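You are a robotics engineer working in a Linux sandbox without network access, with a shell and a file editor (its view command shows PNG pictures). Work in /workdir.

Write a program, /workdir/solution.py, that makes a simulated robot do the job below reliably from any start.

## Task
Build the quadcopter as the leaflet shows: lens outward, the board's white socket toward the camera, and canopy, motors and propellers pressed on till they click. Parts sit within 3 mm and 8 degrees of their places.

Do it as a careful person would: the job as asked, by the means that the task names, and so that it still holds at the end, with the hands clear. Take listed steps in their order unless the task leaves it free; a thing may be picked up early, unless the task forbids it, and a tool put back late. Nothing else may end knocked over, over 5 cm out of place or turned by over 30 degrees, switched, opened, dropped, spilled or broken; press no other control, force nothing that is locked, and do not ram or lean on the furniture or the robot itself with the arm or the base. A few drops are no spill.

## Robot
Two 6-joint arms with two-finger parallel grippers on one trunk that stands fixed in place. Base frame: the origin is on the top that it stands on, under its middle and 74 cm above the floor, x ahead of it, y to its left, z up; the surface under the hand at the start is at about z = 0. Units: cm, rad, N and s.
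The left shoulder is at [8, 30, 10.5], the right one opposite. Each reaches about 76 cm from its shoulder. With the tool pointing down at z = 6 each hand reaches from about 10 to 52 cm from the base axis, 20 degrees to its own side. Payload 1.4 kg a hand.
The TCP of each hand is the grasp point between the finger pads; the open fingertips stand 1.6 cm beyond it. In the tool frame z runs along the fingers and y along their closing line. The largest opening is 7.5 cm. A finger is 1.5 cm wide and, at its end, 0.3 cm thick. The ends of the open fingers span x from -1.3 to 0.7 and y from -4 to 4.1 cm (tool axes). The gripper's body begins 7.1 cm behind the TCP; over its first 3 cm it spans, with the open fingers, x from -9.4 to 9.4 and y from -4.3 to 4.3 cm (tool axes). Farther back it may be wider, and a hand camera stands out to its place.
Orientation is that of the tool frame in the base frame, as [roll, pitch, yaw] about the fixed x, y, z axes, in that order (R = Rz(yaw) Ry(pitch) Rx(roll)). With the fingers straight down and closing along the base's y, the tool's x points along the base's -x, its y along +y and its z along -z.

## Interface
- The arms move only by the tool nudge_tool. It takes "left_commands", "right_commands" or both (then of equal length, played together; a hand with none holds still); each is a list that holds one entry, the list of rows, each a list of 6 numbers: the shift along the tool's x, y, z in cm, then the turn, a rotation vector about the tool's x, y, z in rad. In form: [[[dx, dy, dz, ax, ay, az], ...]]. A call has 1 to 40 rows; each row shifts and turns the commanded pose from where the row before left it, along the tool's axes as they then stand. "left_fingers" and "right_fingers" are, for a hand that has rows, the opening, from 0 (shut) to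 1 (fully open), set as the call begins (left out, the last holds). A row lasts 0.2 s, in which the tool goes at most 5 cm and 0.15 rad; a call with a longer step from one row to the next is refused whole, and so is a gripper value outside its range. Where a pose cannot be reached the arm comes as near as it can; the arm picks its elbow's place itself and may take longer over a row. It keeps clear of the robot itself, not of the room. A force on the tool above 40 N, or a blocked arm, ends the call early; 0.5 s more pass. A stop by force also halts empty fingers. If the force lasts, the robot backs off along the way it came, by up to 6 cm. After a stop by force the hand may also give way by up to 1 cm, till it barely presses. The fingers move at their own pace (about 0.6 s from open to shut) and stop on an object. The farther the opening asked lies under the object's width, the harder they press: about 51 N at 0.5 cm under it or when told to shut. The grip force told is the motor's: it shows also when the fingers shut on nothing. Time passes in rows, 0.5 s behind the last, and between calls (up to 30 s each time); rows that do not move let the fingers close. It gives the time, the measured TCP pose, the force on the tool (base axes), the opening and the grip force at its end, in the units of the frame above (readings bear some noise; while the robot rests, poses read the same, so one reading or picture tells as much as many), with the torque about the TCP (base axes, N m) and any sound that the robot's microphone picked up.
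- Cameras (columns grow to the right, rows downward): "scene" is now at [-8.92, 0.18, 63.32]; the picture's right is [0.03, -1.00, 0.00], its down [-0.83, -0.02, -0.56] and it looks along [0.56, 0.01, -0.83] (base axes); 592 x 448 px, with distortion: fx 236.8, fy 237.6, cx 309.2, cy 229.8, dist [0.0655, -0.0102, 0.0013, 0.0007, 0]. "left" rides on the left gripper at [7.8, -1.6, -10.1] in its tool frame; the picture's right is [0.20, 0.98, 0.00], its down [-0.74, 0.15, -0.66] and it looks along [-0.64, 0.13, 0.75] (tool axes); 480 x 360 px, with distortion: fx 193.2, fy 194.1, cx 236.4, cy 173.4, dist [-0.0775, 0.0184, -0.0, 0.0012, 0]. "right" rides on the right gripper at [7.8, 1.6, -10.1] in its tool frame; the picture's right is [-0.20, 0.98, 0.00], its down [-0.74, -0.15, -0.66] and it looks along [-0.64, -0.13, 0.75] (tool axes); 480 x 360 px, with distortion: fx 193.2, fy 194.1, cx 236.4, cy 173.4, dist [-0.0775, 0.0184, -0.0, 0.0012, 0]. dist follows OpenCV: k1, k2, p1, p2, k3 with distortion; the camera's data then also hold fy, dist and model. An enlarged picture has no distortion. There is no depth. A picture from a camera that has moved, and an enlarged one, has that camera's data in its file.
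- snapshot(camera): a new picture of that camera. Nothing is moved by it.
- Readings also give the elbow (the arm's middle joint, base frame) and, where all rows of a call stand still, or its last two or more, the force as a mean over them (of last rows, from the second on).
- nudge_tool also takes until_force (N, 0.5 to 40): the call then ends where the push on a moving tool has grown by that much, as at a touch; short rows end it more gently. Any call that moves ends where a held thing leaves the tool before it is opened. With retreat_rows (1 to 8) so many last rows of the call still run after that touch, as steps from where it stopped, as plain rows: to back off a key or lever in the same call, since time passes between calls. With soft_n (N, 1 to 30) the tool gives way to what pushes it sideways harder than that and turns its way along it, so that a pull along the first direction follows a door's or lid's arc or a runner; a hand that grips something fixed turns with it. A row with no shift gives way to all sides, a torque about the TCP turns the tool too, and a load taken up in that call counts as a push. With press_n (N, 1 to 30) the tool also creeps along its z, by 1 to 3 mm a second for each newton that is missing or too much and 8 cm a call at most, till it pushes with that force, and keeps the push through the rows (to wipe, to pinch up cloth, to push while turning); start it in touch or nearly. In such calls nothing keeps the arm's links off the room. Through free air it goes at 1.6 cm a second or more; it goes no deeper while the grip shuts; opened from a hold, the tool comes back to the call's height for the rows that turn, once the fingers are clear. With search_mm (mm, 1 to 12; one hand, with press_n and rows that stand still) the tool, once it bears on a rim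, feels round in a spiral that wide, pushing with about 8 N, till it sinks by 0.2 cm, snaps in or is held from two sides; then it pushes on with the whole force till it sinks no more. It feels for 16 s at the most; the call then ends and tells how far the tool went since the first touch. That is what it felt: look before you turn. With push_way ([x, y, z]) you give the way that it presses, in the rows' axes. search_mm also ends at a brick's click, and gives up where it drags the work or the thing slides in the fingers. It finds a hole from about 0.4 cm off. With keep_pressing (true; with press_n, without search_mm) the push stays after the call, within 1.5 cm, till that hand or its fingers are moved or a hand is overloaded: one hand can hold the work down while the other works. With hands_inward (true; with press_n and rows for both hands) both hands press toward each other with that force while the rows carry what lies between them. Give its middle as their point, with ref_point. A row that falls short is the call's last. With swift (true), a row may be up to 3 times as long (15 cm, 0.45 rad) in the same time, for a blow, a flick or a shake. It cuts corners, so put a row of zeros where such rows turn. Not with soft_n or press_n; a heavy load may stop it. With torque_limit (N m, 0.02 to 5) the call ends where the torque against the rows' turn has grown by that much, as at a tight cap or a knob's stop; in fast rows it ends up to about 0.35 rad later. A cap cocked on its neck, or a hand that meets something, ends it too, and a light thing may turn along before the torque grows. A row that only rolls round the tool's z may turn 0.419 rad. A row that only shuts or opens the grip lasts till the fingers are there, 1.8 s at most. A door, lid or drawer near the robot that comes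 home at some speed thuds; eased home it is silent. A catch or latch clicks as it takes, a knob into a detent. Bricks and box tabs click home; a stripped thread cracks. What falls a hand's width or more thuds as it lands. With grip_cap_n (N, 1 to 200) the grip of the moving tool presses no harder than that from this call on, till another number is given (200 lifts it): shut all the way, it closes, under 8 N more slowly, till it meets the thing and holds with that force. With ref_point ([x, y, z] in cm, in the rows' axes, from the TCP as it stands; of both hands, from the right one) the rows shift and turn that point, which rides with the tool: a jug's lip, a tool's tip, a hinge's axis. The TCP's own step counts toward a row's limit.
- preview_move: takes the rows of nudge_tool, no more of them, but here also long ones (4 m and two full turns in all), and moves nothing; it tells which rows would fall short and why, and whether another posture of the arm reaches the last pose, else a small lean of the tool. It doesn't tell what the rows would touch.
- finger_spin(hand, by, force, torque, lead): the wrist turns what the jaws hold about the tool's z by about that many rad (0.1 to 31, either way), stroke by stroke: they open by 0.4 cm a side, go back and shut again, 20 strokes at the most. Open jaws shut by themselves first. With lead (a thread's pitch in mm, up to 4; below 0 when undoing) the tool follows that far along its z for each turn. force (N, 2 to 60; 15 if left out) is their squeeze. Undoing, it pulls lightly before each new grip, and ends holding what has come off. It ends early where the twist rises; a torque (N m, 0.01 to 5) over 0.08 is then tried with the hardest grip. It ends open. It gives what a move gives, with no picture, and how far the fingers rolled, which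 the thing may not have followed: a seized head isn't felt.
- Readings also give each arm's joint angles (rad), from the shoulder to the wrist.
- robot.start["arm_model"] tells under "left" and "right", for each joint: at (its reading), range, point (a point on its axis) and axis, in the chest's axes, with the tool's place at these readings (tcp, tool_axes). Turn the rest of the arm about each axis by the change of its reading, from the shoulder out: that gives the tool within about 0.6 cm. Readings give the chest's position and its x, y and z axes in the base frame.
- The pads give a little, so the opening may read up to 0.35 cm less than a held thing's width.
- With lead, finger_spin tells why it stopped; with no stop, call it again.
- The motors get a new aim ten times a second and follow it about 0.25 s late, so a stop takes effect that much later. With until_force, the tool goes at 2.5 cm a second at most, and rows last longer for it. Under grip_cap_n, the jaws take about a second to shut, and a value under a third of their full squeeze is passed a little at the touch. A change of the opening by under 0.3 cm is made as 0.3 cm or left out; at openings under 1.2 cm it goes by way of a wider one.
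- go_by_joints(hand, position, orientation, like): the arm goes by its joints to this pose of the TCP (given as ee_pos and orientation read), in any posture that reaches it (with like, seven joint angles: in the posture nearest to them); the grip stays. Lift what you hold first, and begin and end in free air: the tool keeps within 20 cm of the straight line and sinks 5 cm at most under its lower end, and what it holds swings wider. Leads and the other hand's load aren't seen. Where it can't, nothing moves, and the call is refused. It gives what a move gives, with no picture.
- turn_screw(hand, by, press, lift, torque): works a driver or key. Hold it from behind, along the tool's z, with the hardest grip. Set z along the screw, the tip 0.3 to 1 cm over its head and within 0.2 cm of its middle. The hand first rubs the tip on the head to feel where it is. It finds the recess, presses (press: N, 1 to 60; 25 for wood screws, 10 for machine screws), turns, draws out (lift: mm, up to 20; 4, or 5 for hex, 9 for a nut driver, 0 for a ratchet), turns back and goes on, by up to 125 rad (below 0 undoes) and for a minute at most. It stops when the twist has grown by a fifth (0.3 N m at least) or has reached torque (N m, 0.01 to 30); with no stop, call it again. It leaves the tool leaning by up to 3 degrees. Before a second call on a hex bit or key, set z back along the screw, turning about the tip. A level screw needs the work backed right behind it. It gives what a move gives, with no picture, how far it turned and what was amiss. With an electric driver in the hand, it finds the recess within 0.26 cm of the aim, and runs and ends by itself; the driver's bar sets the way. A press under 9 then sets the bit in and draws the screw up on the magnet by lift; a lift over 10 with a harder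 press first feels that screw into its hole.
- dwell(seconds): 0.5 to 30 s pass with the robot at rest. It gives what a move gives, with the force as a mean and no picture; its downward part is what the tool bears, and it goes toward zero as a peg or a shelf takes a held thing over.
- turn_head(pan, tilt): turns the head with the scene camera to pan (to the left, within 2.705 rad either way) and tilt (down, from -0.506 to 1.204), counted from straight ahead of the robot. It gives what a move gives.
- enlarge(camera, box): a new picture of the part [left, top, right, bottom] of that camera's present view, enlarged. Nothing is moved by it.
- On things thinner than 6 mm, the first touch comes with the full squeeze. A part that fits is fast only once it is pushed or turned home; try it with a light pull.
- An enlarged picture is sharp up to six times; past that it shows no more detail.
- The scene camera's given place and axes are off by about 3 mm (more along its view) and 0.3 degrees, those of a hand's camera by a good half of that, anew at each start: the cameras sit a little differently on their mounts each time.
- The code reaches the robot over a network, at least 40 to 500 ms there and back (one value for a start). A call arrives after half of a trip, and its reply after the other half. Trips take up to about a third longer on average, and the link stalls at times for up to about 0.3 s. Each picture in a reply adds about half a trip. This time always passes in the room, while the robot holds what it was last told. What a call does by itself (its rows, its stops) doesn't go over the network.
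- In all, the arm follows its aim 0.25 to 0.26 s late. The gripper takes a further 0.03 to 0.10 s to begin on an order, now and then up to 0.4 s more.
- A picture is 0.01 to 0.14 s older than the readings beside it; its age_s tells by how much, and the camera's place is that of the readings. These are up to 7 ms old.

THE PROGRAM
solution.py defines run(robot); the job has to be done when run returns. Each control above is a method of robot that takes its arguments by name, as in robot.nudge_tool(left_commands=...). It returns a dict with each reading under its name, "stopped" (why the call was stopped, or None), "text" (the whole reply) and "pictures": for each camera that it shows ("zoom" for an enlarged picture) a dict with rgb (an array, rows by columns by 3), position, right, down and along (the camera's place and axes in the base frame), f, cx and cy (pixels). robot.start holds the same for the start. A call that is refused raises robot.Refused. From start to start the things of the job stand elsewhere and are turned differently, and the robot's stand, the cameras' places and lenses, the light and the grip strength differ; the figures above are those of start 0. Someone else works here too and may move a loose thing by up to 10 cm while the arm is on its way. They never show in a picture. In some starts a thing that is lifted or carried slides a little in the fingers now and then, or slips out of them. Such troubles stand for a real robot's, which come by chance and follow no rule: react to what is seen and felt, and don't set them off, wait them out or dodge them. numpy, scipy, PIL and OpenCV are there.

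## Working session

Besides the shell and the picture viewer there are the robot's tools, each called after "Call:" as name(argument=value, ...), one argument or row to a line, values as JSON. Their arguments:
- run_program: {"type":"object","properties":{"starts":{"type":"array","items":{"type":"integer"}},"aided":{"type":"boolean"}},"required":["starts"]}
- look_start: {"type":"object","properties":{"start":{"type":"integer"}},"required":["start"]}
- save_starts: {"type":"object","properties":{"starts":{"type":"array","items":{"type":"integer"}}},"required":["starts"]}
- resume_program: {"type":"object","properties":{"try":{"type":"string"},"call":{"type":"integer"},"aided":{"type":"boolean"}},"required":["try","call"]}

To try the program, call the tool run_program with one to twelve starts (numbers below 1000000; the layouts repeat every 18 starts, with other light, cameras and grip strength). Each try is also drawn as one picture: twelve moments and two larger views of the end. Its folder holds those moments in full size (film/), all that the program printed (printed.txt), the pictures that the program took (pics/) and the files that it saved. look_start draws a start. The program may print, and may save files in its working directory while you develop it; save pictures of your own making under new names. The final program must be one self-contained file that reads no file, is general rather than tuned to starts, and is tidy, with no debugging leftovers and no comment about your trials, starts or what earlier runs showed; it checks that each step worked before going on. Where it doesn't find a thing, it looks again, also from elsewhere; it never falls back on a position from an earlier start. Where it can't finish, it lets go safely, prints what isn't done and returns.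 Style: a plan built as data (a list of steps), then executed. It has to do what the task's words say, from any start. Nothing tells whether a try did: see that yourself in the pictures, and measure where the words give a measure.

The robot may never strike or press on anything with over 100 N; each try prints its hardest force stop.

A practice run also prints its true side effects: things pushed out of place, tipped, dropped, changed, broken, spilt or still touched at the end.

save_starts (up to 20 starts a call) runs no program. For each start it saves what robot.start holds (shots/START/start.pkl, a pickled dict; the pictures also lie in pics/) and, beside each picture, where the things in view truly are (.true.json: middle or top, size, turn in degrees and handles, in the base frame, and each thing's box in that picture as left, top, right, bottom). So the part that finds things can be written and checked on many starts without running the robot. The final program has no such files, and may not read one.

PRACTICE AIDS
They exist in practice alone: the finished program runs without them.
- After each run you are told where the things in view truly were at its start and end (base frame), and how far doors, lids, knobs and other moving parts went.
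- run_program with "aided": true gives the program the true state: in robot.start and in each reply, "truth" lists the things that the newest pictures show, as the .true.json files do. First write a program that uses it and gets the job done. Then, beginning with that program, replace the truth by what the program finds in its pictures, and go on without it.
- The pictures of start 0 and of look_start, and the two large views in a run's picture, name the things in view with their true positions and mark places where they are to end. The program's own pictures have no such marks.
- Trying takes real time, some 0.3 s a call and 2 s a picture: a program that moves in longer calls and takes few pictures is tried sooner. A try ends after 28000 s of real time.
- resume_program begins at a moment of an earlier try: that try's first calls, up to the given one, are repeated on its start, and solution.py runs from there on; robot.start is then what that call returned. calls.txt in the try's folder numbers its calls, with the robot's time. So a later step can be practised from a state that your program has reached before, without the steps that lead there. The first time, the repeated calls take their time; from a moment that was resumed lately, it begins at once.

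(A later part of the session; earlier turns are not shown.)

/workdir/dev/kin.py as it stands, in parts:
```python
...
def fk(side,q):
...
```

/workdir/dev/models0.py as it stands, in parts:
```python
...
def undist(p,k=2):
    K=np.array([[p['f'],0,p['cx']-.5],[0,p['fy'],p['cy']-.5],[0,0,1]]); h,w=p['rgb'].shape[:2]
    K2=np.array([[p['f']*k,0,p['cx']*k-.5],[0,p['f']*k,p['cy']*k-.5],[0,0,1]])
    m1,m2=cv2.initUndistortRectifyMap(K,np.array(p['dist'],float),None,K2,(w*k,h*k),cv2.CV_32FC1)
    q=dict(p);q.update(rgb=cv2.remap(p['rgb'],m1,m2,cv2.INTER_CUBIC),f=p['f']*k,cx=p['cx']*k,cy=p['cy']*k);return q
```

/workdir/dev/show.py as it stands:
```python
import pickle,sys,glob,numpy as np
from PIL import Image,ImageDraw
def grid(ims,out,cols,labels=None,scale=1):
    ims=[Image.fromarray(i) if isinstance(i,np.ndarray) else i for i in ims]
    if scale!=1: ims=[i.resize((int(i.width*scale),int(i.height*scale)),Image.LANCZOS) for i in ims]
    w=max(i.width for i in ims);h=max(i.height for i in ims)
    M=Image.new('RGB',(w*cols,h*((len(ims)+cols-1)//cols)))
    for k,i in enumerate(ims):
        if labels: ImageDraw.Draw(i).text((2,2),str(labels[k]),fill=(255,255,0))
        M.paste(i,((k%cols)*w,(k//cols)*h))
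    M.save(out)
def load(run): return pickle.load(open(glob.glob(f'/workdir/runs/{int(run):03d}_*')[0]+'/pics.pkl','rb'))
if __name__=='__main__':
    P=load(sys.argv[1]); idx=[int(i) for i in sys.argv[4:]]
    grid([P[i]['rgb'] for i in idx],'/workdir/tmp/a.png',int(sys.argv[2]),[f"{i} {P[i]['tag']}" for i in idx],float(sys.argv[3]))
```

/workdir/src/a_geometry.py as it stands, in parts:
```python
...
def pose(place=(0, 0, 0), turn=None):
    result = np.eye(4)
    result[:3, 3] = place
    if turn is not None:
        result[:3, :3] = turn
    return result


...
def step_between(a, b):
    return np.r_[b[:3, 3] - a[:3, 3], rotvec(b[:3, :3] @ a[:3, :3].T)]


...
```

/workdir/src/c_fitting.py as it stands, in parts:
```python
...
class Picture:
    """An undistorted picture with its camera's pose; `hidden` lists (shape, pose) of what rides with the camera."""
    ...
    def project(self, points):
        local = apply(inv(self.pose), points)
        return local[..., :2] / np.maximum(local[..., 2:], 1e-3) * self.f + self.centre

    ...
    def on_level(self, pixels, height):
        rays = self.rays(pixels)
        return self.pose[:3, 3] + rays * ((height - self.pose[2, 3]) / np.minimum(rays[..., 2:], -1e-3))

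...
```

```bash
cd /workdir/dev; python3 - <<'EOF'
from devtools import *
import kin
D=pickle.load(open('../tmp/poses.pkl','rb'))
def FK(h,q):
    p,R=kin.fk(h,q);return pose(p,R)
for h in('left','right'):
    A=[];b=[]
    for hh,q,Tt,true in D:
        if hh!=h: continue
        q=np.delete(q,2);T=FK(h,q)
        J=np.array([step_between(T,FK(h,q+1e-5*e))/1e-5 for e in np.eye(6)]).T
        M=np.vstack([T[:3,:3],np.zeros((3,3))])
        W=np.zeros((6,3));W[0,0]=W[1,1]=W[5,2]=1
        lever=np.array([0,np.hypot(*(T[:2,3]-[6,30 if h=='left' else -30]))/30,0,0,0,0])
        A.append(np.c_[J,M,W]);b.append(step_between(Tt,true))
    w=np.tile([10,10,10,300,300,300],len(A));A=np.vstack(A);b=np.concatenate(b)
    pr=np.diag(1/np.array([.04]*6+[.17]*3+[.04,.04,.005])**2)
    x=np.linalg.solve((A.T*w**2)@A+pr,(A.T*w**2)@b);print(h,np.degrees(x[:6]),x[6:]);r=(b-A@x).reshape(-1,6);r[:,3:]*=57.3;print(r.round(2))
st=pickle.load(open('../shots/8/start.pkl','rb'));pic=Picture(undist(st['pictures']['scene'],1))
im=pic.rgb.astype('u1').copy()
def dot(X,c):
    for u in pic.project(np.array(X,float)): cv2.circle(im,(int(u[0]),int(u[1])),1,c,-1)
print(pic.on_level(np.array([[304.,337],[281,337],[327,337],[304,312],[304,362]]),0))
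t=[t for t in json.load(open('../shots/8/pics/000_scene.true.json'))['things'] if 'leaf' in t['name']][0];print(t)
dot([[x,y,0] for x in range(-10,80,10) for y in range(-60,61,10)],(255,255,0))
dot([[0,0,z] for z in range(0,60,3)],(255,0,0))
cx,cy=t['centre'][:2]
for s in(-21,21):
    dot([[cx-9.65+k*19.3,cy+s,k*26.5] for k in np.linspace(0,1,10)],(255,0,255))
    dot([[cx-9.65+k*14,cy+s,k*26.5] for k in np.linspace(0,1,10)],(0,255,0))
grid([im],'../tmp/a.png',1,scale=2)
EOF
```

```text
left [-1.686  1.053  0.15   1.164 -1.802 -1.344] [ 0.004  0.078 -0.055  0.019  0.006 -0.01 ]
[[ 0.04  0.   -0.02 -0.09 -0.07 -0.03]
 [-0.08  0.02 -0.01  0.11 -0.07 -0.16]
 [ 0.02  0.06 -0.06  0.01  0.05  0.23]
 [-0.04 -0.02 -0.1  -0.07  0.33 -0.63]
 [ 0.13 -0.03  0.07  0.16 -0.25  0.05]
 [-0.01 -0.05  0.08  0.25 -0.05  0.14]
 [ 0.07  0.04  0.03 -0.15 -0.08  0.14]]
right [ 0.031  0.568  0.311 -0.396 -0.654 -4.563] [ 0.039  0.038 -0.329 -0.016  0.009 -0.011]
[[ 0.01  0.07  0.09  0.19 -0.17  0.04]
 [ 0.02 -0.06 -0.06  0.07  0.33 -0.25]
 [-0.03  0.03  0.08 -0.22 -0.22  0.07]
 [ 0.01 -0.12  0.05 -0.33 -0.28  0.29]
 [-0.01  0.06 -0.17  0.12  0.32 -0.27]
 [-0.06  0.02 -0.01 -0.2  -0.   -0.07]
 [-0.04  0.06  0.05 -0.02 -0.32 -0.08]]Traceback (most recent call last):
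  File "<stdin>", line 19, in <module>
NameError: name 'undist' is not defined. Did you mean: 'unit'?
```

View /workdir/tmp/a.png

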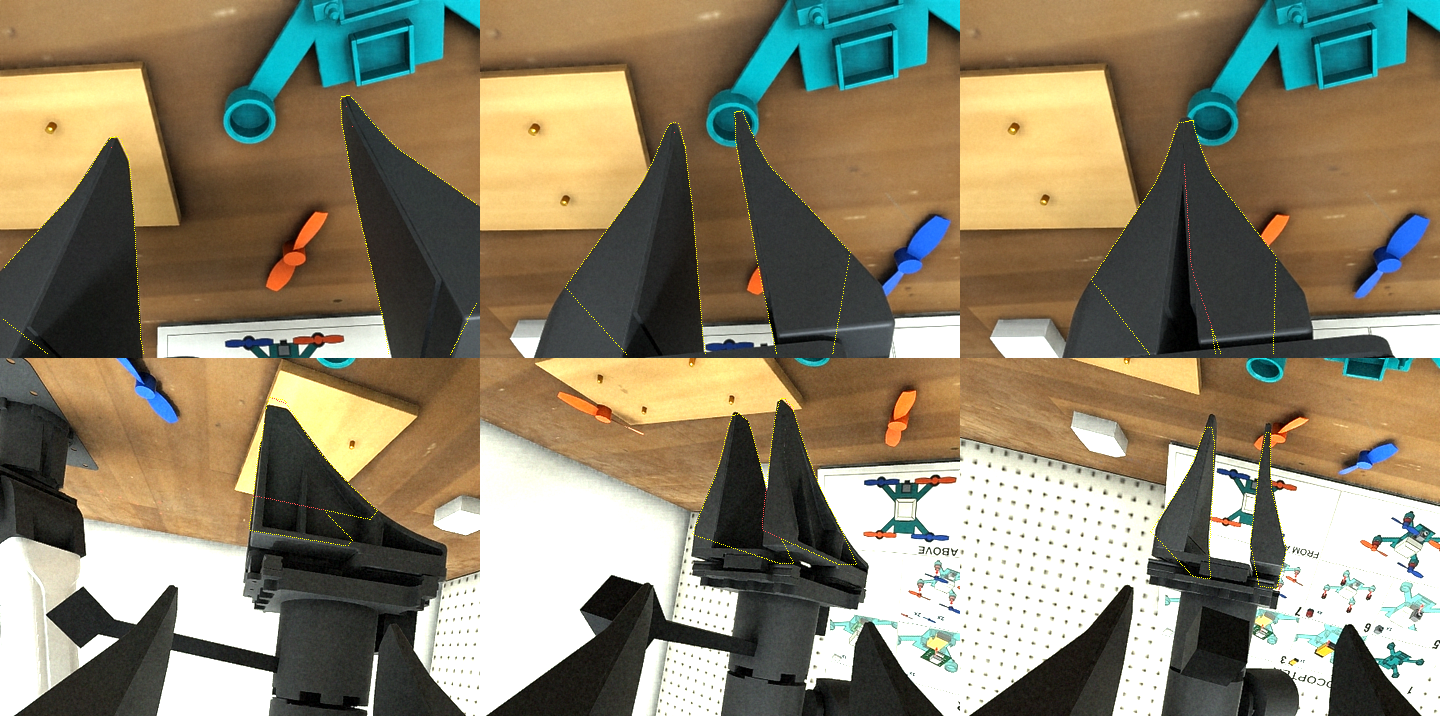

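```bash
cd /workdir && ls -la . src dev runs && cat src/a_geometry.py src/b_shapes.py
```

```text
.:
total 44
drwxr-xr-x  9 agent agent 4096 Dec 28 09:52 .
drwxr-xr-x 22 root  root  4096 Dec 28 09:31 ..
drwxr-xr-x  3 agent agent 4096 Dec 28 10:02 dev
-rw-r--r--  1 agent agent  691 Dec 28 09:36 mont.py
drwxr-xr-x  2 agent agent 4096 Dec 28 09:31 pics
drwxr-xr-x  7 agent agent 4096 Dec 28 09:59 runs
drwxr-xr-x 20 agent agent 4096 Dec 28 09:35 shots
-rw-r--r--  1 agent agent 1506 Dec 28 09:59 solution.py
drwxr-xr-x  2 agent agent 4096 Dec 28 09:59 src
drwxr-xr-x  3 agent agent 4096 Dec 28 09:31 start0
drwxr-xr-x  2 agent agent 4096 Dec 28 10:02 tmp

dev:
total 44
drwxr-xr-x 3 agent agent 4096 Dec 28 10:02 .
drwxr-xr-x 9 agent agent 4096 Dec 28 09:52 ..
drwxr-xr-x 2 agent agent 4096 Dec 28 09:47 __pycache__
-rw-r--r-- 1 agent agent 1318 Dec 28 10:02 an1.py
-rw-r--r-- 1 agent agent 3718 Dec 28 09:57 devtools.py
-rw-r--r-- 1 agent agent 1572 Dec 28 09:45 kin.py
-rw-r--r-- 1 agent agent 2907 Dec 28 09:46 lib0.py
-rw-r--r-- 1 agent agent 6680 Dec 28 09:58 models0.py
-rw-r--r-- 1 agent agent  962 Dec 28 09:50 rect.py
-rw-r--r-- 1 agent agent  903 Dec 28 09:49 show.py

runs:
total 28
drwxr-xr-x 7 agent agent 4096 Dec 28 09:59 .
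drwxr-xr-x 9 agent agent 4096 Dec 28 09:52 ..
drwxr-xr-x 4 agent agent 4096 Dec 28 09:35 002_start0
drwxr-xr-x 4 agent agent 4096 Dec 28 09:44 003_start5
drwxr-xr-x 4 agent agent 4096 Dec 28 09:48 004_start2
drwxr-xr-x 4 agent agent 4096 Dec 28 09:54 005_start12
drwxr-xr-x 4 agent agent 4096 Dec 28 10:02 006_start5

src:
total 36
drwxr-xr-x 2 agent agent  4096 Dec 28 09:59 .
drwxr-xr-x 9 agent agent  4096 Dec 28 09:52 ..
-rw-r--r-- 1 agent agent  6192 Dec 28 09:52 a_geometry.py
-rw-r--r-- 1 agent agent  4800 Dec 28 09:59 b_shapes.py
-rw-r--r-- 1 agent agent 11774 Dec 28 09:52 c_fitting.py
import itertools
from collections import namedtuple
from functools import lru_cache

import cv2
import numpy as np
from scipy.spatial import ConvexHull
from scipy.spatial.transform import Rotation

# ---------------------------------------------------------------- poses (cm, rad)

PI = np.pi
UP = np.array([0.0, 0.0, 1.0])


def rot_x(a):
    c, s = np.cos(a), np.sin(a)
    return np.array([[1, 0, 0], [0, c, -s], [0, s, c]])


def rot_y(a):
    c, s = np.cos(a), np.sin(a)
    return np.array([[c, 0, s], [0, 1, 0], [-s, 0, c]])


def rot_z(a):
    c, s = np.cos(a), np.sin(a)
    return np.array([[c, -s, 0], [s, c, 0], [0, 0, 1]])


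def rot(vector):
    return cv2.Rodrigues(np.asarray(vector, float))[0]


def rotvec(matrix):
    return Rotation.from_matrix(matrix).as_rotvec()


def pose(place=(0, 0, 0), turn=None):
    result = np.eye(4)
    result[:3, 3] = place
    if turn is not None:
        result[:3, :3] = turn
    return result


def inv(t):
    return pose(-t[:3, :3].T @ t[:3, 3], t[:3, :3].T)


def apply(t, points):
    return np.asarray(points, float) @ t[:3, :3].T + t[:3, 3]


def norm(vector):
    return float(np.linalg.norm(vector))


def unit(vectors):
    return vectors / np.maximum(np.linalg.norm(vectors, axis=-1, keepdims=True), 1e-9)


def wrap(angle, period=2 * PI):
    return (angle + period / 2) % period - period / 2


def raised(t, height):
    return pose((0, 0, height)) @ t


def stepped(t, step):
    """Shifts a pose by step[:3] and turns it about its own origin by step[3:], both in the outer axes."""
    return pose(t[:3, 3] + step[:3], rot(step[3:]) @ t[:3, :3])


def step_between(a, b):
    return np.r_[b[:3, 3] - a[:3, 3], rotvec(b[:3, :3] @ a[:3, :3].T)]


def turn_onto(a, b):
    """The least rotation that takes direction a to direction b."""
    axis = np.cross(a, b)
    if norm(axis) < 1e-9:
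        return np.eye(3) if np.dot(a, b) > 0 else rot(PI * unit(np.cross(a, np.roll(a, 1) + 0.1)))
    return rot(unit(axis) * np.arctan2(norm(axis), np.dot(a, b)))


def yaw_of(t):
    return float(np.arctan2(t[1, 0], t[0, 0]))


def tilt_of(t):
    return float(np.arccos(np.clip(t[2, 2], -1, 1)))


# ---------------------------------------------------------------- shapes

class Solid:
    """A convex piece of one paint. Only the outline of a smooth piece makes edges in a picture."""

    def __init__(self, points, paint, smooth=False, faint=False):
        points = np.asarray(points, float)
        hull = ConvexHull(points)
        self.paint, self.faint = paint, faint
        self.corners = points[hull.vertices]
        self.planes = hull.equations[np.unique(hull.equations.round(4) + 0.0, axis=0, return_index=True)[1]]
        ends, faces = [], []
        for i, (triangle, neighbours) in enumerate(zip(hull.simplices, hull.neighbors)):
            for k, j in enumerate(neighbours):
                if j > i and hull.equations[i, :3] @ hull.equations[j, :3] < 0.9999:
                    ends.append(points[np.delete(triangle, k)])
                    faces.append(hull.equations[[i, j], :3])
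        self.ends, self.faces = np.array(ends), np.array(faces)
        self.sharp = ((self.faces[:, 0] * self.faces[:, 1]).sum(1) < 0.9) & (not smooth)


class Shape:
    """A rigid thing made of solids."""

    def __init__(self, solids):
        self.solids = solids
        self.paints = np.array([s.paint for s in solids])
        self.faint = np.array([s.faint for s in solids])
        self.corners = np.vstack([s.corners for s in solids])
        self.middle = (self.corners.min(0) + self.corners.max(0)) / 2
        self.radius = float(np.linalg.norm(self.corners - self.middle, axis=1).max())
        self.balls = np.array([[*s.corners.mean(0), np.linalg.norm(s.corners - s.corners.mean(0), axis=1).max()]
                               for s in solids])
        self.ends = np.vstack([s.ends for s in solids])
        self.faces = np.vstack([s.faces for s in solids])
        self.sharp = np.concatenate([s.sharp for s in solids])
        self.owner = np.concatenate([np.full(len(s.ends), i) for i, s in enumerate(solids)])

    def cast(self, origin, rays):
        """For unit rays from one origin: the distance to the first solid hit, its index and its normal there."""
        depth, which, normal = np.full(len(rays), np.inf), np.full(len(rays), -1), np.zeros((len(rays), 3))
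        offsets = self.balls[:, :3] - origin
        passes = (offsets ** 2).sum(1) - (rays @ offsets.T) ** 2 < self.balls[:, 3] ** 2
        for i in np.flatnonzero(passes.any(0)):
            rows, planes = np.flatnonzero(passes[:, i]), self.solids[i].planes
            slope = rays[rows] @ planes[:, :3].T
            slope[np.abs(slope) < 1e-9] = 1e-9
            cross = -(planes[:, :3] @ origin + planes[:, 3]) / slope
            entries = np.where(slope < 0, cross, -np.inf)
            near, far = entries.max(1), np.where(slope > 0, cross, np.inf).min(1)
            hit = (near < far) & (near > 0) & (near < depth[rows])
            depth[rows[hit]], which[rows[hit]] = near[hit], i
            normal[rows[hit]] = planes[entries[hit].argmax(1), :3]
        return depth, which, normal

    def distance(self, points):
        """A lower bound of each point's distance to the shape, negative inside it."""
        return np.min([(points @ s.planes[:, :3].T + s.planes[:, 3]).max(1) for s in self.solids], axis=0)


def box(xs, ys, zs, rounding=0.0):
    corners = np.array(list(itertools.product(sorted(xs), sorted(ys), sorted(zs))), float)
    if not rounding:
        return corners
    octant = unit(np.array([p for p in itertools.product(range(4), repeat=3) if sum(p) == 3], float))
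    signs = np.sign(corners - corners.mean(0))
    return np.vstack([c + s * rounding * (octant - 1) for c, s in zip(corners, signs)])


def lathe(profile, x=0.0, y=0.0, sides=28):
    """Points of a body turned about an upright axis; the profile lists (radius, height)."""
    angles = np.arange(sides) * 2 * PI / sides
    ring = np.c_[np.cos(angles), np.sin(angles)] * (1 + (PI / sides) ** 2 / 3)
    return np.vstack([np.c_[ring * radius + (x, y), np.full(sides, z)] for radius, z in profile])


def both(half):
    return -half, half
# The frame's nose, with the pocket for the camera, points along its -y. Every part has z = 0 at its underside.
CORNERS = [(-1, -1), (1, -1), (1, 1), (-1, 1)]
CUP, DECK, POCKET = 6.2, 1.5, -4.6


def frame_shape():
    deck, pocket = (1.2, DECK), (DECK, 2.34)
    solids = [Solid(box(both(2.59), (-5.9, 5.59), deck), "teal")]
    for sx, sy in CORNERS:
        x, y, px, py = sx * CUP, sy * CUP, sx * 1.85, sy * 1.85
        solids += [
            Solid(lathe([(1.217, 1.15), (1.217, 2.46)], x, y), "teal"),
            Solid(lathe([(1.02, 2.45), (1.02, 2.462)], x, y), "hollow", faint=True),
            Solid(lathe([(0.4, 0), (0.55, 1.15)], x, y, 12), "foot", smooth=True, faint=True),
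            Solid(box((1.5, 7.8), both(0.692), deck) @ rot_z(np.arctan2(sy, sx)).T, "teal"),
            Solid(box((sx * 1.32, sx * 1.5), (sy * 1.11, sy * 2.99), (DECK, 2.02)), "teal"),
            Solid(box((sx * 1.56, sx * 2.49), (sy * 1.56, sy * 2.14), (DECK, 3.19)), "teal"),
            Solid(lathe([(0.26, 3.19), (0.26, 3.46)], px, py, 12), "teal"),
            Solid(lathe([(0.15, 3.46), (0.15, 3.9), (0.03, 4.04)], px, py, 12), "teal", smooth=True)]
    for s in (-1, 1):
        solids += [
            Solid(box(both(1.5), (s * 2.82, s * 2.99), (DECK, 2.02)), "teal"),
            Solid(box((s * 1.02, s * 1.2), (POCKET - 1.15, POCKET + 1.15), pocket), "teal"),
            Solid(box(both(1.2), (POCKET + s * 0.96, POCKET + s * 1.15), pocket), "teal")]
    return Shape(solids)


def battery_shape():
    shell = box(both(1.235), both(2.75), (0.02, 1.54), 0.19)
    solids = [Solid(box(both(1.215), both(2.25), (0.04, 1.52), 0.06), "yellow", smooth=True)]
    for s in (-1, 1):
        solids.append(Solid(np.c_[shell[:, 0], s * np.maximum(shell[:, 1], 2.25), shell[:, 2]], "black", smooth=True))
    return Shape(solids)


def board_shape():
    solids = [Solid(box(both(2.2), both(2.2), (0, 0.155)), "green"),
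              Solid(box(both(0.89), both(0.79), (0.1, 1.145)), "grey"),
              Solid(box(both(0.8), (-2.05, -1.46), (0.155, 0.54)), "white")]
    solids += [Solid(lathe([(0.205, 0.15), (0.205, 0.157)], sx * 1.85, sy * 1.85, 16), "hollow", faint=True)
               for sx, sy in CORNERS]
    solids += [Solid(box(both(0.2), both(0.2), (0.155, 0.23)) + (x, y, 0), "black")
               for x in (-1.5, 1.5) for y in (-0.7, 0, 0.7)]
    return Shape(solids)


def canopy_shape():
    return Shape([Solid(np.vstack([box(both(2.5), both(2.5), (0, 1.75)), box(both(1.7), both(1.7), (1.75, 2.46))]),
                        "white")])


def camera_shape():
    lens = lathe([(0.61, 0.8), (0.61, 1.81)]) @ rot_x(PI / 2).T + (0, 0, 1.54)
    return Shape([Solid(box(both(0.95), both(0.8), (0, 2.29)), "grey"), Solid(lens, "black")])


def motor_shape():
    return Shape([Solid(lathe([(0.79, 0), (0.9, 0.11), (0.9, 1.11)]), "black", smooth=True),
                  Solid(lathe([(0.9, 1.11), (0.9, 2.14), (0.84, 2.2)]), "red", smooth=True),
                  Solid(lathe([(0.23, 2.2), (0.23, 2.95), (0.18, 3.01)], sides=16), "grey", smooth=True)])


def propeller_shape(paint, handed):
    stations = [(0.55, 0.45, 0.65), (1.2, 0.59, 0.58), (2.0, 0.69, 0.5), (2.8, 0.705, 0.42), (3.6, 0.615, 0.34),
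                (4.4, 0.445, 0.26)]
    cuts = [box((x, x), both(chord), both(0.04))[:4] @ rot_x(handed * twist).T + (0, 0, 0.7)
            for x, chord, twist in stations]
    blades = [Solid(np.vstack(pair) @ rot_z(side).T, paint, smooth=True)
              for side in (0, PI) for pair in zip(cuts, cuts[1:])]
    return Shape([Solid(lathe([(0.75, 0), (0.75, 1.1)]), paint)] + blades)


# Cuts through a finger in the tool's axes: z, the x of its two edges, its pad's and its back's distance from the jaw.
FINGER_CUTS = [(1.6, 0.45, -0.35, 0.02, 0.12), (1.45, 0.62, -0.45, 0, 0.24), (0.7, 0.7, -1.1, 0, 0.34),
               (-0.3, 0.7, -1.8, 0, 0.51), (-1.6, 0.7, -2.9, 0.06, 0.81), (-3.2, 0.7, -4.4, 0.16, 1.48),
               (-4.6, 0.7, -6.4, 0.24, 2.09), (-6.0, 0.7, -9.4, 0.3, 2.3)]


@lru_cache(maxsize=64)
def finger_shape(width, paint="finger", swell=0.0, cuts=len(FINGER_CUTS)):
    solids = []
    for s in (-1, 1):
        rings = [[(x, s * (width / 2 + y), z + swell) for x, y in (
            (front + swell, pad - swell), (front + swell, back + swell),
            (rear - swell, pad - swell), (rear - swell, 0.7 * back + swell))]
            for z, front, rear, pad, back in FINGER_CUTS[:cuts]]
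        solids += [Solid(a + b, paint, smooth=True) for a, b in zip(rings, rings[1:])]
    return Shape(solids)


SHAPES = {"frame": frame_shape(), "battery": battery_shape(), "board": board_shape(), "canopy": canopy_shape(),
          "camera": camera_shape(), "motor": motor_shape(),
          "orange": propeller_shape("orange", 1), "blue": propeller_shape("blue", -1)}
```

```bash
cd /workdir && cat src/c_fitting.py dev/kin.py
```

```text
# ---------------------------------------------------------------- pictures

def chroma(rgb):
    """Log ratios of red and of blue to green, and the log brightness."""
    log = np.log(np.asarray(rgb, np.float32) + 8)
    return log[..., 0] - log[..., 1], log[..., 2] - log[..., 1], log.max(-1)


def ramp(value, low, high):
    return np.clip((value - low) / (high - low), 0, 1)


def neutral(u, v):
    return ramp(u - v, 0.36, 0.2) * ramp(u, -0.35, -0.2) * ramp(v, 0.4, 0.25)


# How much a colour looks like each paint, from 0 to 1.
PAINTS = {
    "teal": lambda u, v, y: ramp(u, -0.25, -0.55) * ramp(v, -0.28, -0.14) * ramp(v, 0.5, 0.35),
    "green": lambda u, v, y: ramp(u, -0.2, -0.5) * ramp(v, -0.1, -0.22),
    "blue": lambda u, v, y: ramp(v, 0.3, 0.55),
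    "yellow": lambda u, v, y: ramp(v, -0.75, -1.05) * ramp(u, 0.6, 0.45),
    "orange": lambda u, v, y: ramp(u, 0.45, 0.65) * ramp(v, -0.3, -0.5),
    "red": lambda u, v, y: ramp(u, 0.55, 0.9) * ramp(v, -0.5, -0.3),
    "white": lambda u, v, y: neutral(u, v) * ramp(y, 4.2, 4.6),
    "grey": lambda u, v, y: neutral(u, v) * ramp(y, 3.8, 4.1),
    "black": lambda u, v, y: neutral(u, v) * ramp(y, 4.5, 4.1),
    "pine": lambda u, v, y: ramp(y, 4.8, 5.05) * ramp(v, -0.15, -0.25) * ramp(v, -0.9, -0.7) * ramp(u, 0.5, 0.35),
}


class Picture:
    """An undistorted picture with its camera's pose; `hidden` lists (shape, pose) of what rides with the camera."""

    def __init__(self, data, gain=1.0, hidden=()):
        self.rgb = np.asarray(data["rgb"], np.float32) * np.float32(gain)
        self.height, self.width = self.rgb.shape[:2]
        self.f, self.centre = float(data["f"]), np.array([data["cx"], data["cy"]], float) - 0.5
        left, _, right = np.linalg.svd(np.array([data["right"], data["down"], data["along"]], float).T)
        self.pose = pose(data["position"], left @ right)
        self.hidden = list(hidden)
        self.smooth = cv2.GaussianBlur(self.rgb, (0, 0), 0.9)
        self.chroma = chroma(self.smooth)
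        self.maps = {}

    def paint(self, name, blur=0):
        if (name, blur) not in self.maps:
            self.maps[name, blur] = (cv2.GaussianBlur(self.paint(name), (0, 0), blur) if blur
                                     else PAINTS[name](*self.chroma).astype(np.float32))
        return self.maps[name, blur]

    def project(self, points):
        local = apply(inv(self.pose), points)
        return local[..., :2] / np.maximum(local[..., 2:], 1e-3) * self.f + self.centre

    def rays(self, pixels):
        flat = (np.asarray(pixels, float) - self.centre) / self.f
        return unit(np.concatenate([flat, np.ones_like(flat[..., :1])], -1)) @ self.pose[:3, :3].T

    def on_level(self, pixels, height):
        rays = self.rays(pixels)
        return self.pose[:3, 3] + rays * ((height - self.pose[2, 3]) / np.minimum(rays[..., 2:], -1e-3))

    def inside(self, pixels, border=3):
        return ((pixels >= border) & (pixels <= np.array([self.width, self.height]) - 1 - border)).all(-1)

    def scale(self, point):
        """Pixels per cm at a point."""
        return self.f / max((point - self.pose[:3, 3]) @ self.pose[:3, 2], 1.0)

    def look_up(self, pixels, scene):
        """What the rays through pixels meet first: distance, index into scene, paint and normal."""
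        rays, count = self.rays(pixels), len(pixels)
        depth, body = np.full(count, np.inf), np.full(count, -1)
        paint, normal = np.full(count, "", "U8"), np.zeros((count, 3))
        for i, (shape, place) in enumerate(scene):
            d, solid, n = shape.cast(apply(inv(place), self.pose[:3, 3]), rays @ place[:3, :3])
            hit = d < depth
            depth[hit], body[hit], paint[hit] = d[hit], i, shape.paints[solid[hit]]
            normal[hit] = n[hit] @ place[:3, :3].T
        return depth, body, paint, normal


def sample(image, pixels):
    pixels = np.asarray(pixels, np.float32)
    return cv2.remap(image, pixels[..., 0], pixels[..., 1], cv2.INTER_LINEAR, borderMode=cv2.BORDER_REPLICATE)


# ---------------------------------------------------------------- fitting shapes to the edges in pictures

Outline = namedtuple("Outline", "points pixels normals inner outer weights")
Fit = namedtuple("Fit", "pose match seen spread")


def outline(picture, shape, place, others=(), count=500, border=3):
    """Points on the edges that a picture would show of a shape, with the paints on their two sides."""
    eye = apply(inv(place), picture.pose[:3, 3])
    facing = np.einsum("efk,ek->ef", shape.faces, eye - shape.ends.mean(1)) > 0
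    edges = np.flatnonzero((facing[:, 0] != facing[:, 1]) | (facing.all(1) & shape.sharp))
    ends = picture.project(apply(place, shape.ends[edges]))
    near = ((ends.max(1) > -40) & (ends.min(1) < np.array([picture.width, picture.height]) + 40)).all(1)
    lengths = np.minimum(np.linalg.norm(ends[:, 1] - ends[:, 0], axis=1), 2000) * near
    total = np.cumsum(lengths)
    marks = np.arange(1.0, total[-1], max(total[-1] / (2 * count), 2.0))
    index = np.searchsorted(total, marks)
    share = ((total[index] - marks) / lengths[index])[:, None]
    chosen = edges[index]
    points = apply(place, shape.ends[chosen, 0] * share + shape.ends[chosen, 1] * (1 - share))
    pixels = picture.project(points)
    normals = unit(ends[index, 1] - ends[index, 0])[:, ::-1] * (1, -1)
    outward = picture.project(points + 0.01 * shape.faces[chosen].sum(1) @ place[:3, :3].T) - pixels
    normals *= np.where((outward * normals).sum(1) < 0, -1, 1)[:, None]
    keep = picture.inside(pixels, border)
    points, pixels, normals, chosen = points[keep], pixels[keep], normals[keep], chosen[keep]

    scene = [(shape, place), *others, *picture.hidden]
    reach = np.linalg.norm(points - picture.pose[:3, 3], axis=1)
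    offset = normals * (0.012 * picture.f / reach)[:, None]
    depth_in, body_in, inner, normal_in = picture.look_up(pixels - offset, scene)
    depth_out, body_out, outer, normal_out = picture.look_up(pixels + offset, scene)
    keep = (body_in == 0) & (np.abs(depth_in - reach) < 0.25) & ((body_out <= 0) | (depth_out > reach))
    same = inner == outer
    flush = same & ((normal_in * normal_out).sum(1) > 0.9) & (np.abs(depth_out - reach) < 0.25)
    keep &= ~flush & (np.minimum(depth_out, depth_in) > reach - 0.25) & (outer != "finger")
    weights = np.where(same, 0.3, 1.0) * np.where(shape.faint[shape.owner[chosen]], 0.3, 1.0)
    return Outline(points[keep], pixels[keep], normals[keep], inner[keep], outer[keep], weights[keep])


def paint_step(picture, line, inside, outside, blur=0):
    """How well the paints at pixels inside and outside the outline's points differ as they should."""
    result = np.zeros(inside.shape[:2], np.float32)
    for inner, outer in set(zip(line.inner, line.outer)):
        rows = (line.inner == inner) & (line.outer == outer)
        signs = [(name, sign) for name, sign in ((inner, 1), (outer, -1)) if name in PAINTS and inner != outer]
        for name, sign in signs:
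            image = picture.paint(name, blur)
            result[rows] += sign * (sample(image, inside[rows]) - sample(image, outside[rows])) / len(signs)
    return result


def edge_candidates(picture, line, reach, keep=4):
    """The likeliest edges along each normal of an outline: their offsets in pixels and their strengths."""
    steps = np.arange(-reach - 2, reach + 3)
    along = line.pixels[:, None] + steps[:, None] * line.normals[:, None]
    side = 1.2 * line.normals[:, None, ::-1] * (1, -1)
    profile = sum(sample(picture.smooth, along + k * side) for k in (-1, 0, 1)) / 3
    slope = np.linalg.norm(profile[:, 2:] - profile[:, :-2], axis=2)
    before, middle, after = slope[:, :-2], slope[:, 1:-1], slope[:, 2:]
    spots, gap = along[:, 2:-2], 2.5 * line.normals[:, None]
    painted = np.isin(line.inner, list(PAINTS)) & (line.inner != line.outer)
    likely = np.where(painted[:, None], 0.08 + np.clip(paint_step(picture, line, spots - gap, spots + gap), 0, 1), 0.6)
    strength = ramp(middle, 2, 14) * likely * ((middle >= before) & (middle > after) & picture.inside(spots))
    peak = steps[2:-2] + np.clip(0.5 * (before - after) / np.minimum(before - 2 * middle + after, -1e-6), -0.5, 0.5)
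    best = np.argsort(-strength, axis=1)[:, :keep]
    return np.take_along_axis(peak, best, 1), np.take_along_axis(strength, best, 1)


def slopes(picture, line, centre):
    """How far each point of an outline moves along its normal as the shape shifts and turns about centre."""
    local = apply(inv(picture.pose), line.points)
    push = np.c_[line.normals, -(line.normals * local[:, :2]).sum(1) / local[:, 2]] * (picture.f / local[:, 2:])
    push = push @ picture.pose[:3, :3].T
    return np.c_[push, np.cross(line.points - centre, push)]


def fit_edges(pictures, shape, start, doubt, others=(), reaches=(12, 5, 3), expected=None, count=500):
    """Moves a shape till its edges lie on those in the pictures. doubt: the spread (6) round the expected pose."""
    place, expected = start, start if expected is None else expected
    prior = np.diag(1 / np.square(doubt)) if np.ndim(doubt) == 1 else np.linalg.inv(doubt)
    for reach in reaches:
        lines = [(p, line) for p in pictures if len((line := outline(p, shape, place, others, count)).points)]
        if not lines:
            return Fit(place, 0.0, 0, np.linalg.inv(prior))
        found = [edge_candidates(p, line, reach) for p, line in lines]
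        offsets, strengths = np.vstack([f[0] for f in found]), np.vstack([f[1] for f in found])
        jacobian = np.vstack([slopes(p, line, place[:3, 3]) for p, line in lines])
        weights = np.concatenate([line.weights for _, line in lines])
        trust = weights * min(1.0, 60 / weights.sum())
        drift, step = step_between(expected, place), np.zeros(6)
        for width in np.geomspace(reach / 1.5, max(reach / 6, 0.9), 8).repeat(2):
            votes = strengths * np.exp(-0.5 * ((offsets - (jacobian @ step)[:, None]) / width) ** 2)
            support = votes.sum(1)
            aim = (votes * offsets).sum(1) / (support + 1e-9)
            pull = trust * support / (support + 0.15) / max(width / 1.5, 0.7) ** 2
            information = jacobian.T @ (jacobian * pull[:, None]) + prior
            step = np.linalg.solve(information, jacobian.T @ (pull * aim) - prior @ drift)
        place = stepped(place, step)
    match = float(weights @ np.minimum(2 * support, 1) / weights.sum())
    return Fit(place, match, float(weights.sum()), np.linalg.inv(information))


def slide_onto(picture, shape, start, span, others=()):
    """Shifts a shape across the view, by up to span cm, to where its paints show best. Gives the pose and a score."""
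    middle = apply(start, shape.middle)
    scale = picture.scale(middle)
    line = outline(picture, shape, start, others, count=200, border=-span * scale)
    rows = np.flatnonzero(np.isin(line.inner, list(PAINTS)) & (line.inner != line.outer))
    if len(rows) < 8:
        return start, 0.0
    line = Outline(*(field[rows] for field in line))
    pitch = max(0.12 * scale, span * scale / 16, 1.5)
    ticks = np.arange(-round(span * scale / pitch), round(span * scale / pitch) + 1) * pitch
    shifts = np.stack(np.meshgrid(ticks, ticks), -1).reshape(-1, 2)
    spots, gap = line.pixels[:, None] + shifts, 1.2 * pitch * line.normals[:, None]
    steps = paint_step(picture, line, spots - gap, spots + gap, max(round(pitch / 2), 1)) * picture.inside(spots)
    scores = line.weights @ steps / line.weights.sum()
    best = np.argmax(scores * (1 - 0.15 * (shifts ** 2).sum(1) / (span * scale) ** 2))
    eye = picture.pose[:3, 3]
    moved = eye + picture.rays(picture.project(middle) + shifts[best]) * norm(middle - eye)
    return pose(moved - middle) @ start, float(scores[best])
import numpy as np
from scipy.spatial.transform import Rotation as Rot
def Rx(a):
    c,s=np.cos(a),np.sin(a); return np.array([[1,0,0],[0,c,-s],[0,s,c]])
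def Ry(a):
    c,s=np.cos(a),np.sin(a); return np.array([[c,0,s],[0,1,0],[-s,0,c]])
def Rz(a):
    c,s=np.cos(a),np.sin(a); return np.array([[c,-s,0],[s,c,0],[0,0,1]])
R0=np.array([[0,0,1.],[0,1,0],[-1,0,0]])
LO=np.array([-2.58,-1.536,0.035,-1.536,0.035,-2.059]);HI=np.array([2.58,2.059,3.054,1.536,3.107,2.059])
def fk(side,q):
    sg=1 if side=='left' else -1
    q1,s,e,w,v,r=q
    A=Rz(-sg*q1); p=np.array([6,30*sg,10.5])+A@[2,0,0]
    A=A@Ry(s); p=p+A@[0,0,26.4]; el=p
    A=A@Ry(e-np.pi/2); p=p+A@[24.5,0,6.0]
    A=A@Ry(w); p=p+A@[7.4,0,0]
    A=A@Rz(sg*(v-np.pi/2))@Rx(-sg*r)
    return p+A@[16.63,0,-4.4],A@R0
def ik(side,p,R):
    sg=1 if side=='left' else -1
    c=p-R@[4.4,0,16.63]-np.array([6,30*sg,10.5])
    phi=np.arctan2(c[1],c[0]); A=Rz(-phi)@R@R0.T
    z=A[:,0]; v=np.arcsin(np.clip(z[1],-1,1)); pit=np.arctan2(-z[2],z[0])
    if pit<-np.pi/2: pit+=2*np.pi
    B=Rz(-v)@Ry(-pit)@A; r=np.arctan2(B[2,1],B[1,1])
    x=np.hypot(c[0],c[1])-2-7.4*np.cos(pit); h=c[2]+7.4*np.sin(pit)
    a,b=26.4,np.hypot(24.5,6); d=np.hypot(x,h)
    cs=(d*d-a*a-b*b)/(2*a*b)
    if abs(cs)>1: return None
    bend=np.arccos(cs); s=np.arctan2(x,h)-np.arctan2(b*np.sin(bend),a+b*np.cos(bend))
    e=bend+np.arctan2(6,24.5)
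    return np.array([-sg*phi,s,e,pit-s-e+np.pi/2,sg*v+np.pi/2,-sg*r])
def margin(q):
    return -9 if q is None else min((q-LO).min(),(HI-q).min())
def down(yaw): return Rz(yaw)@np.diag([-1.,1,-1])
```

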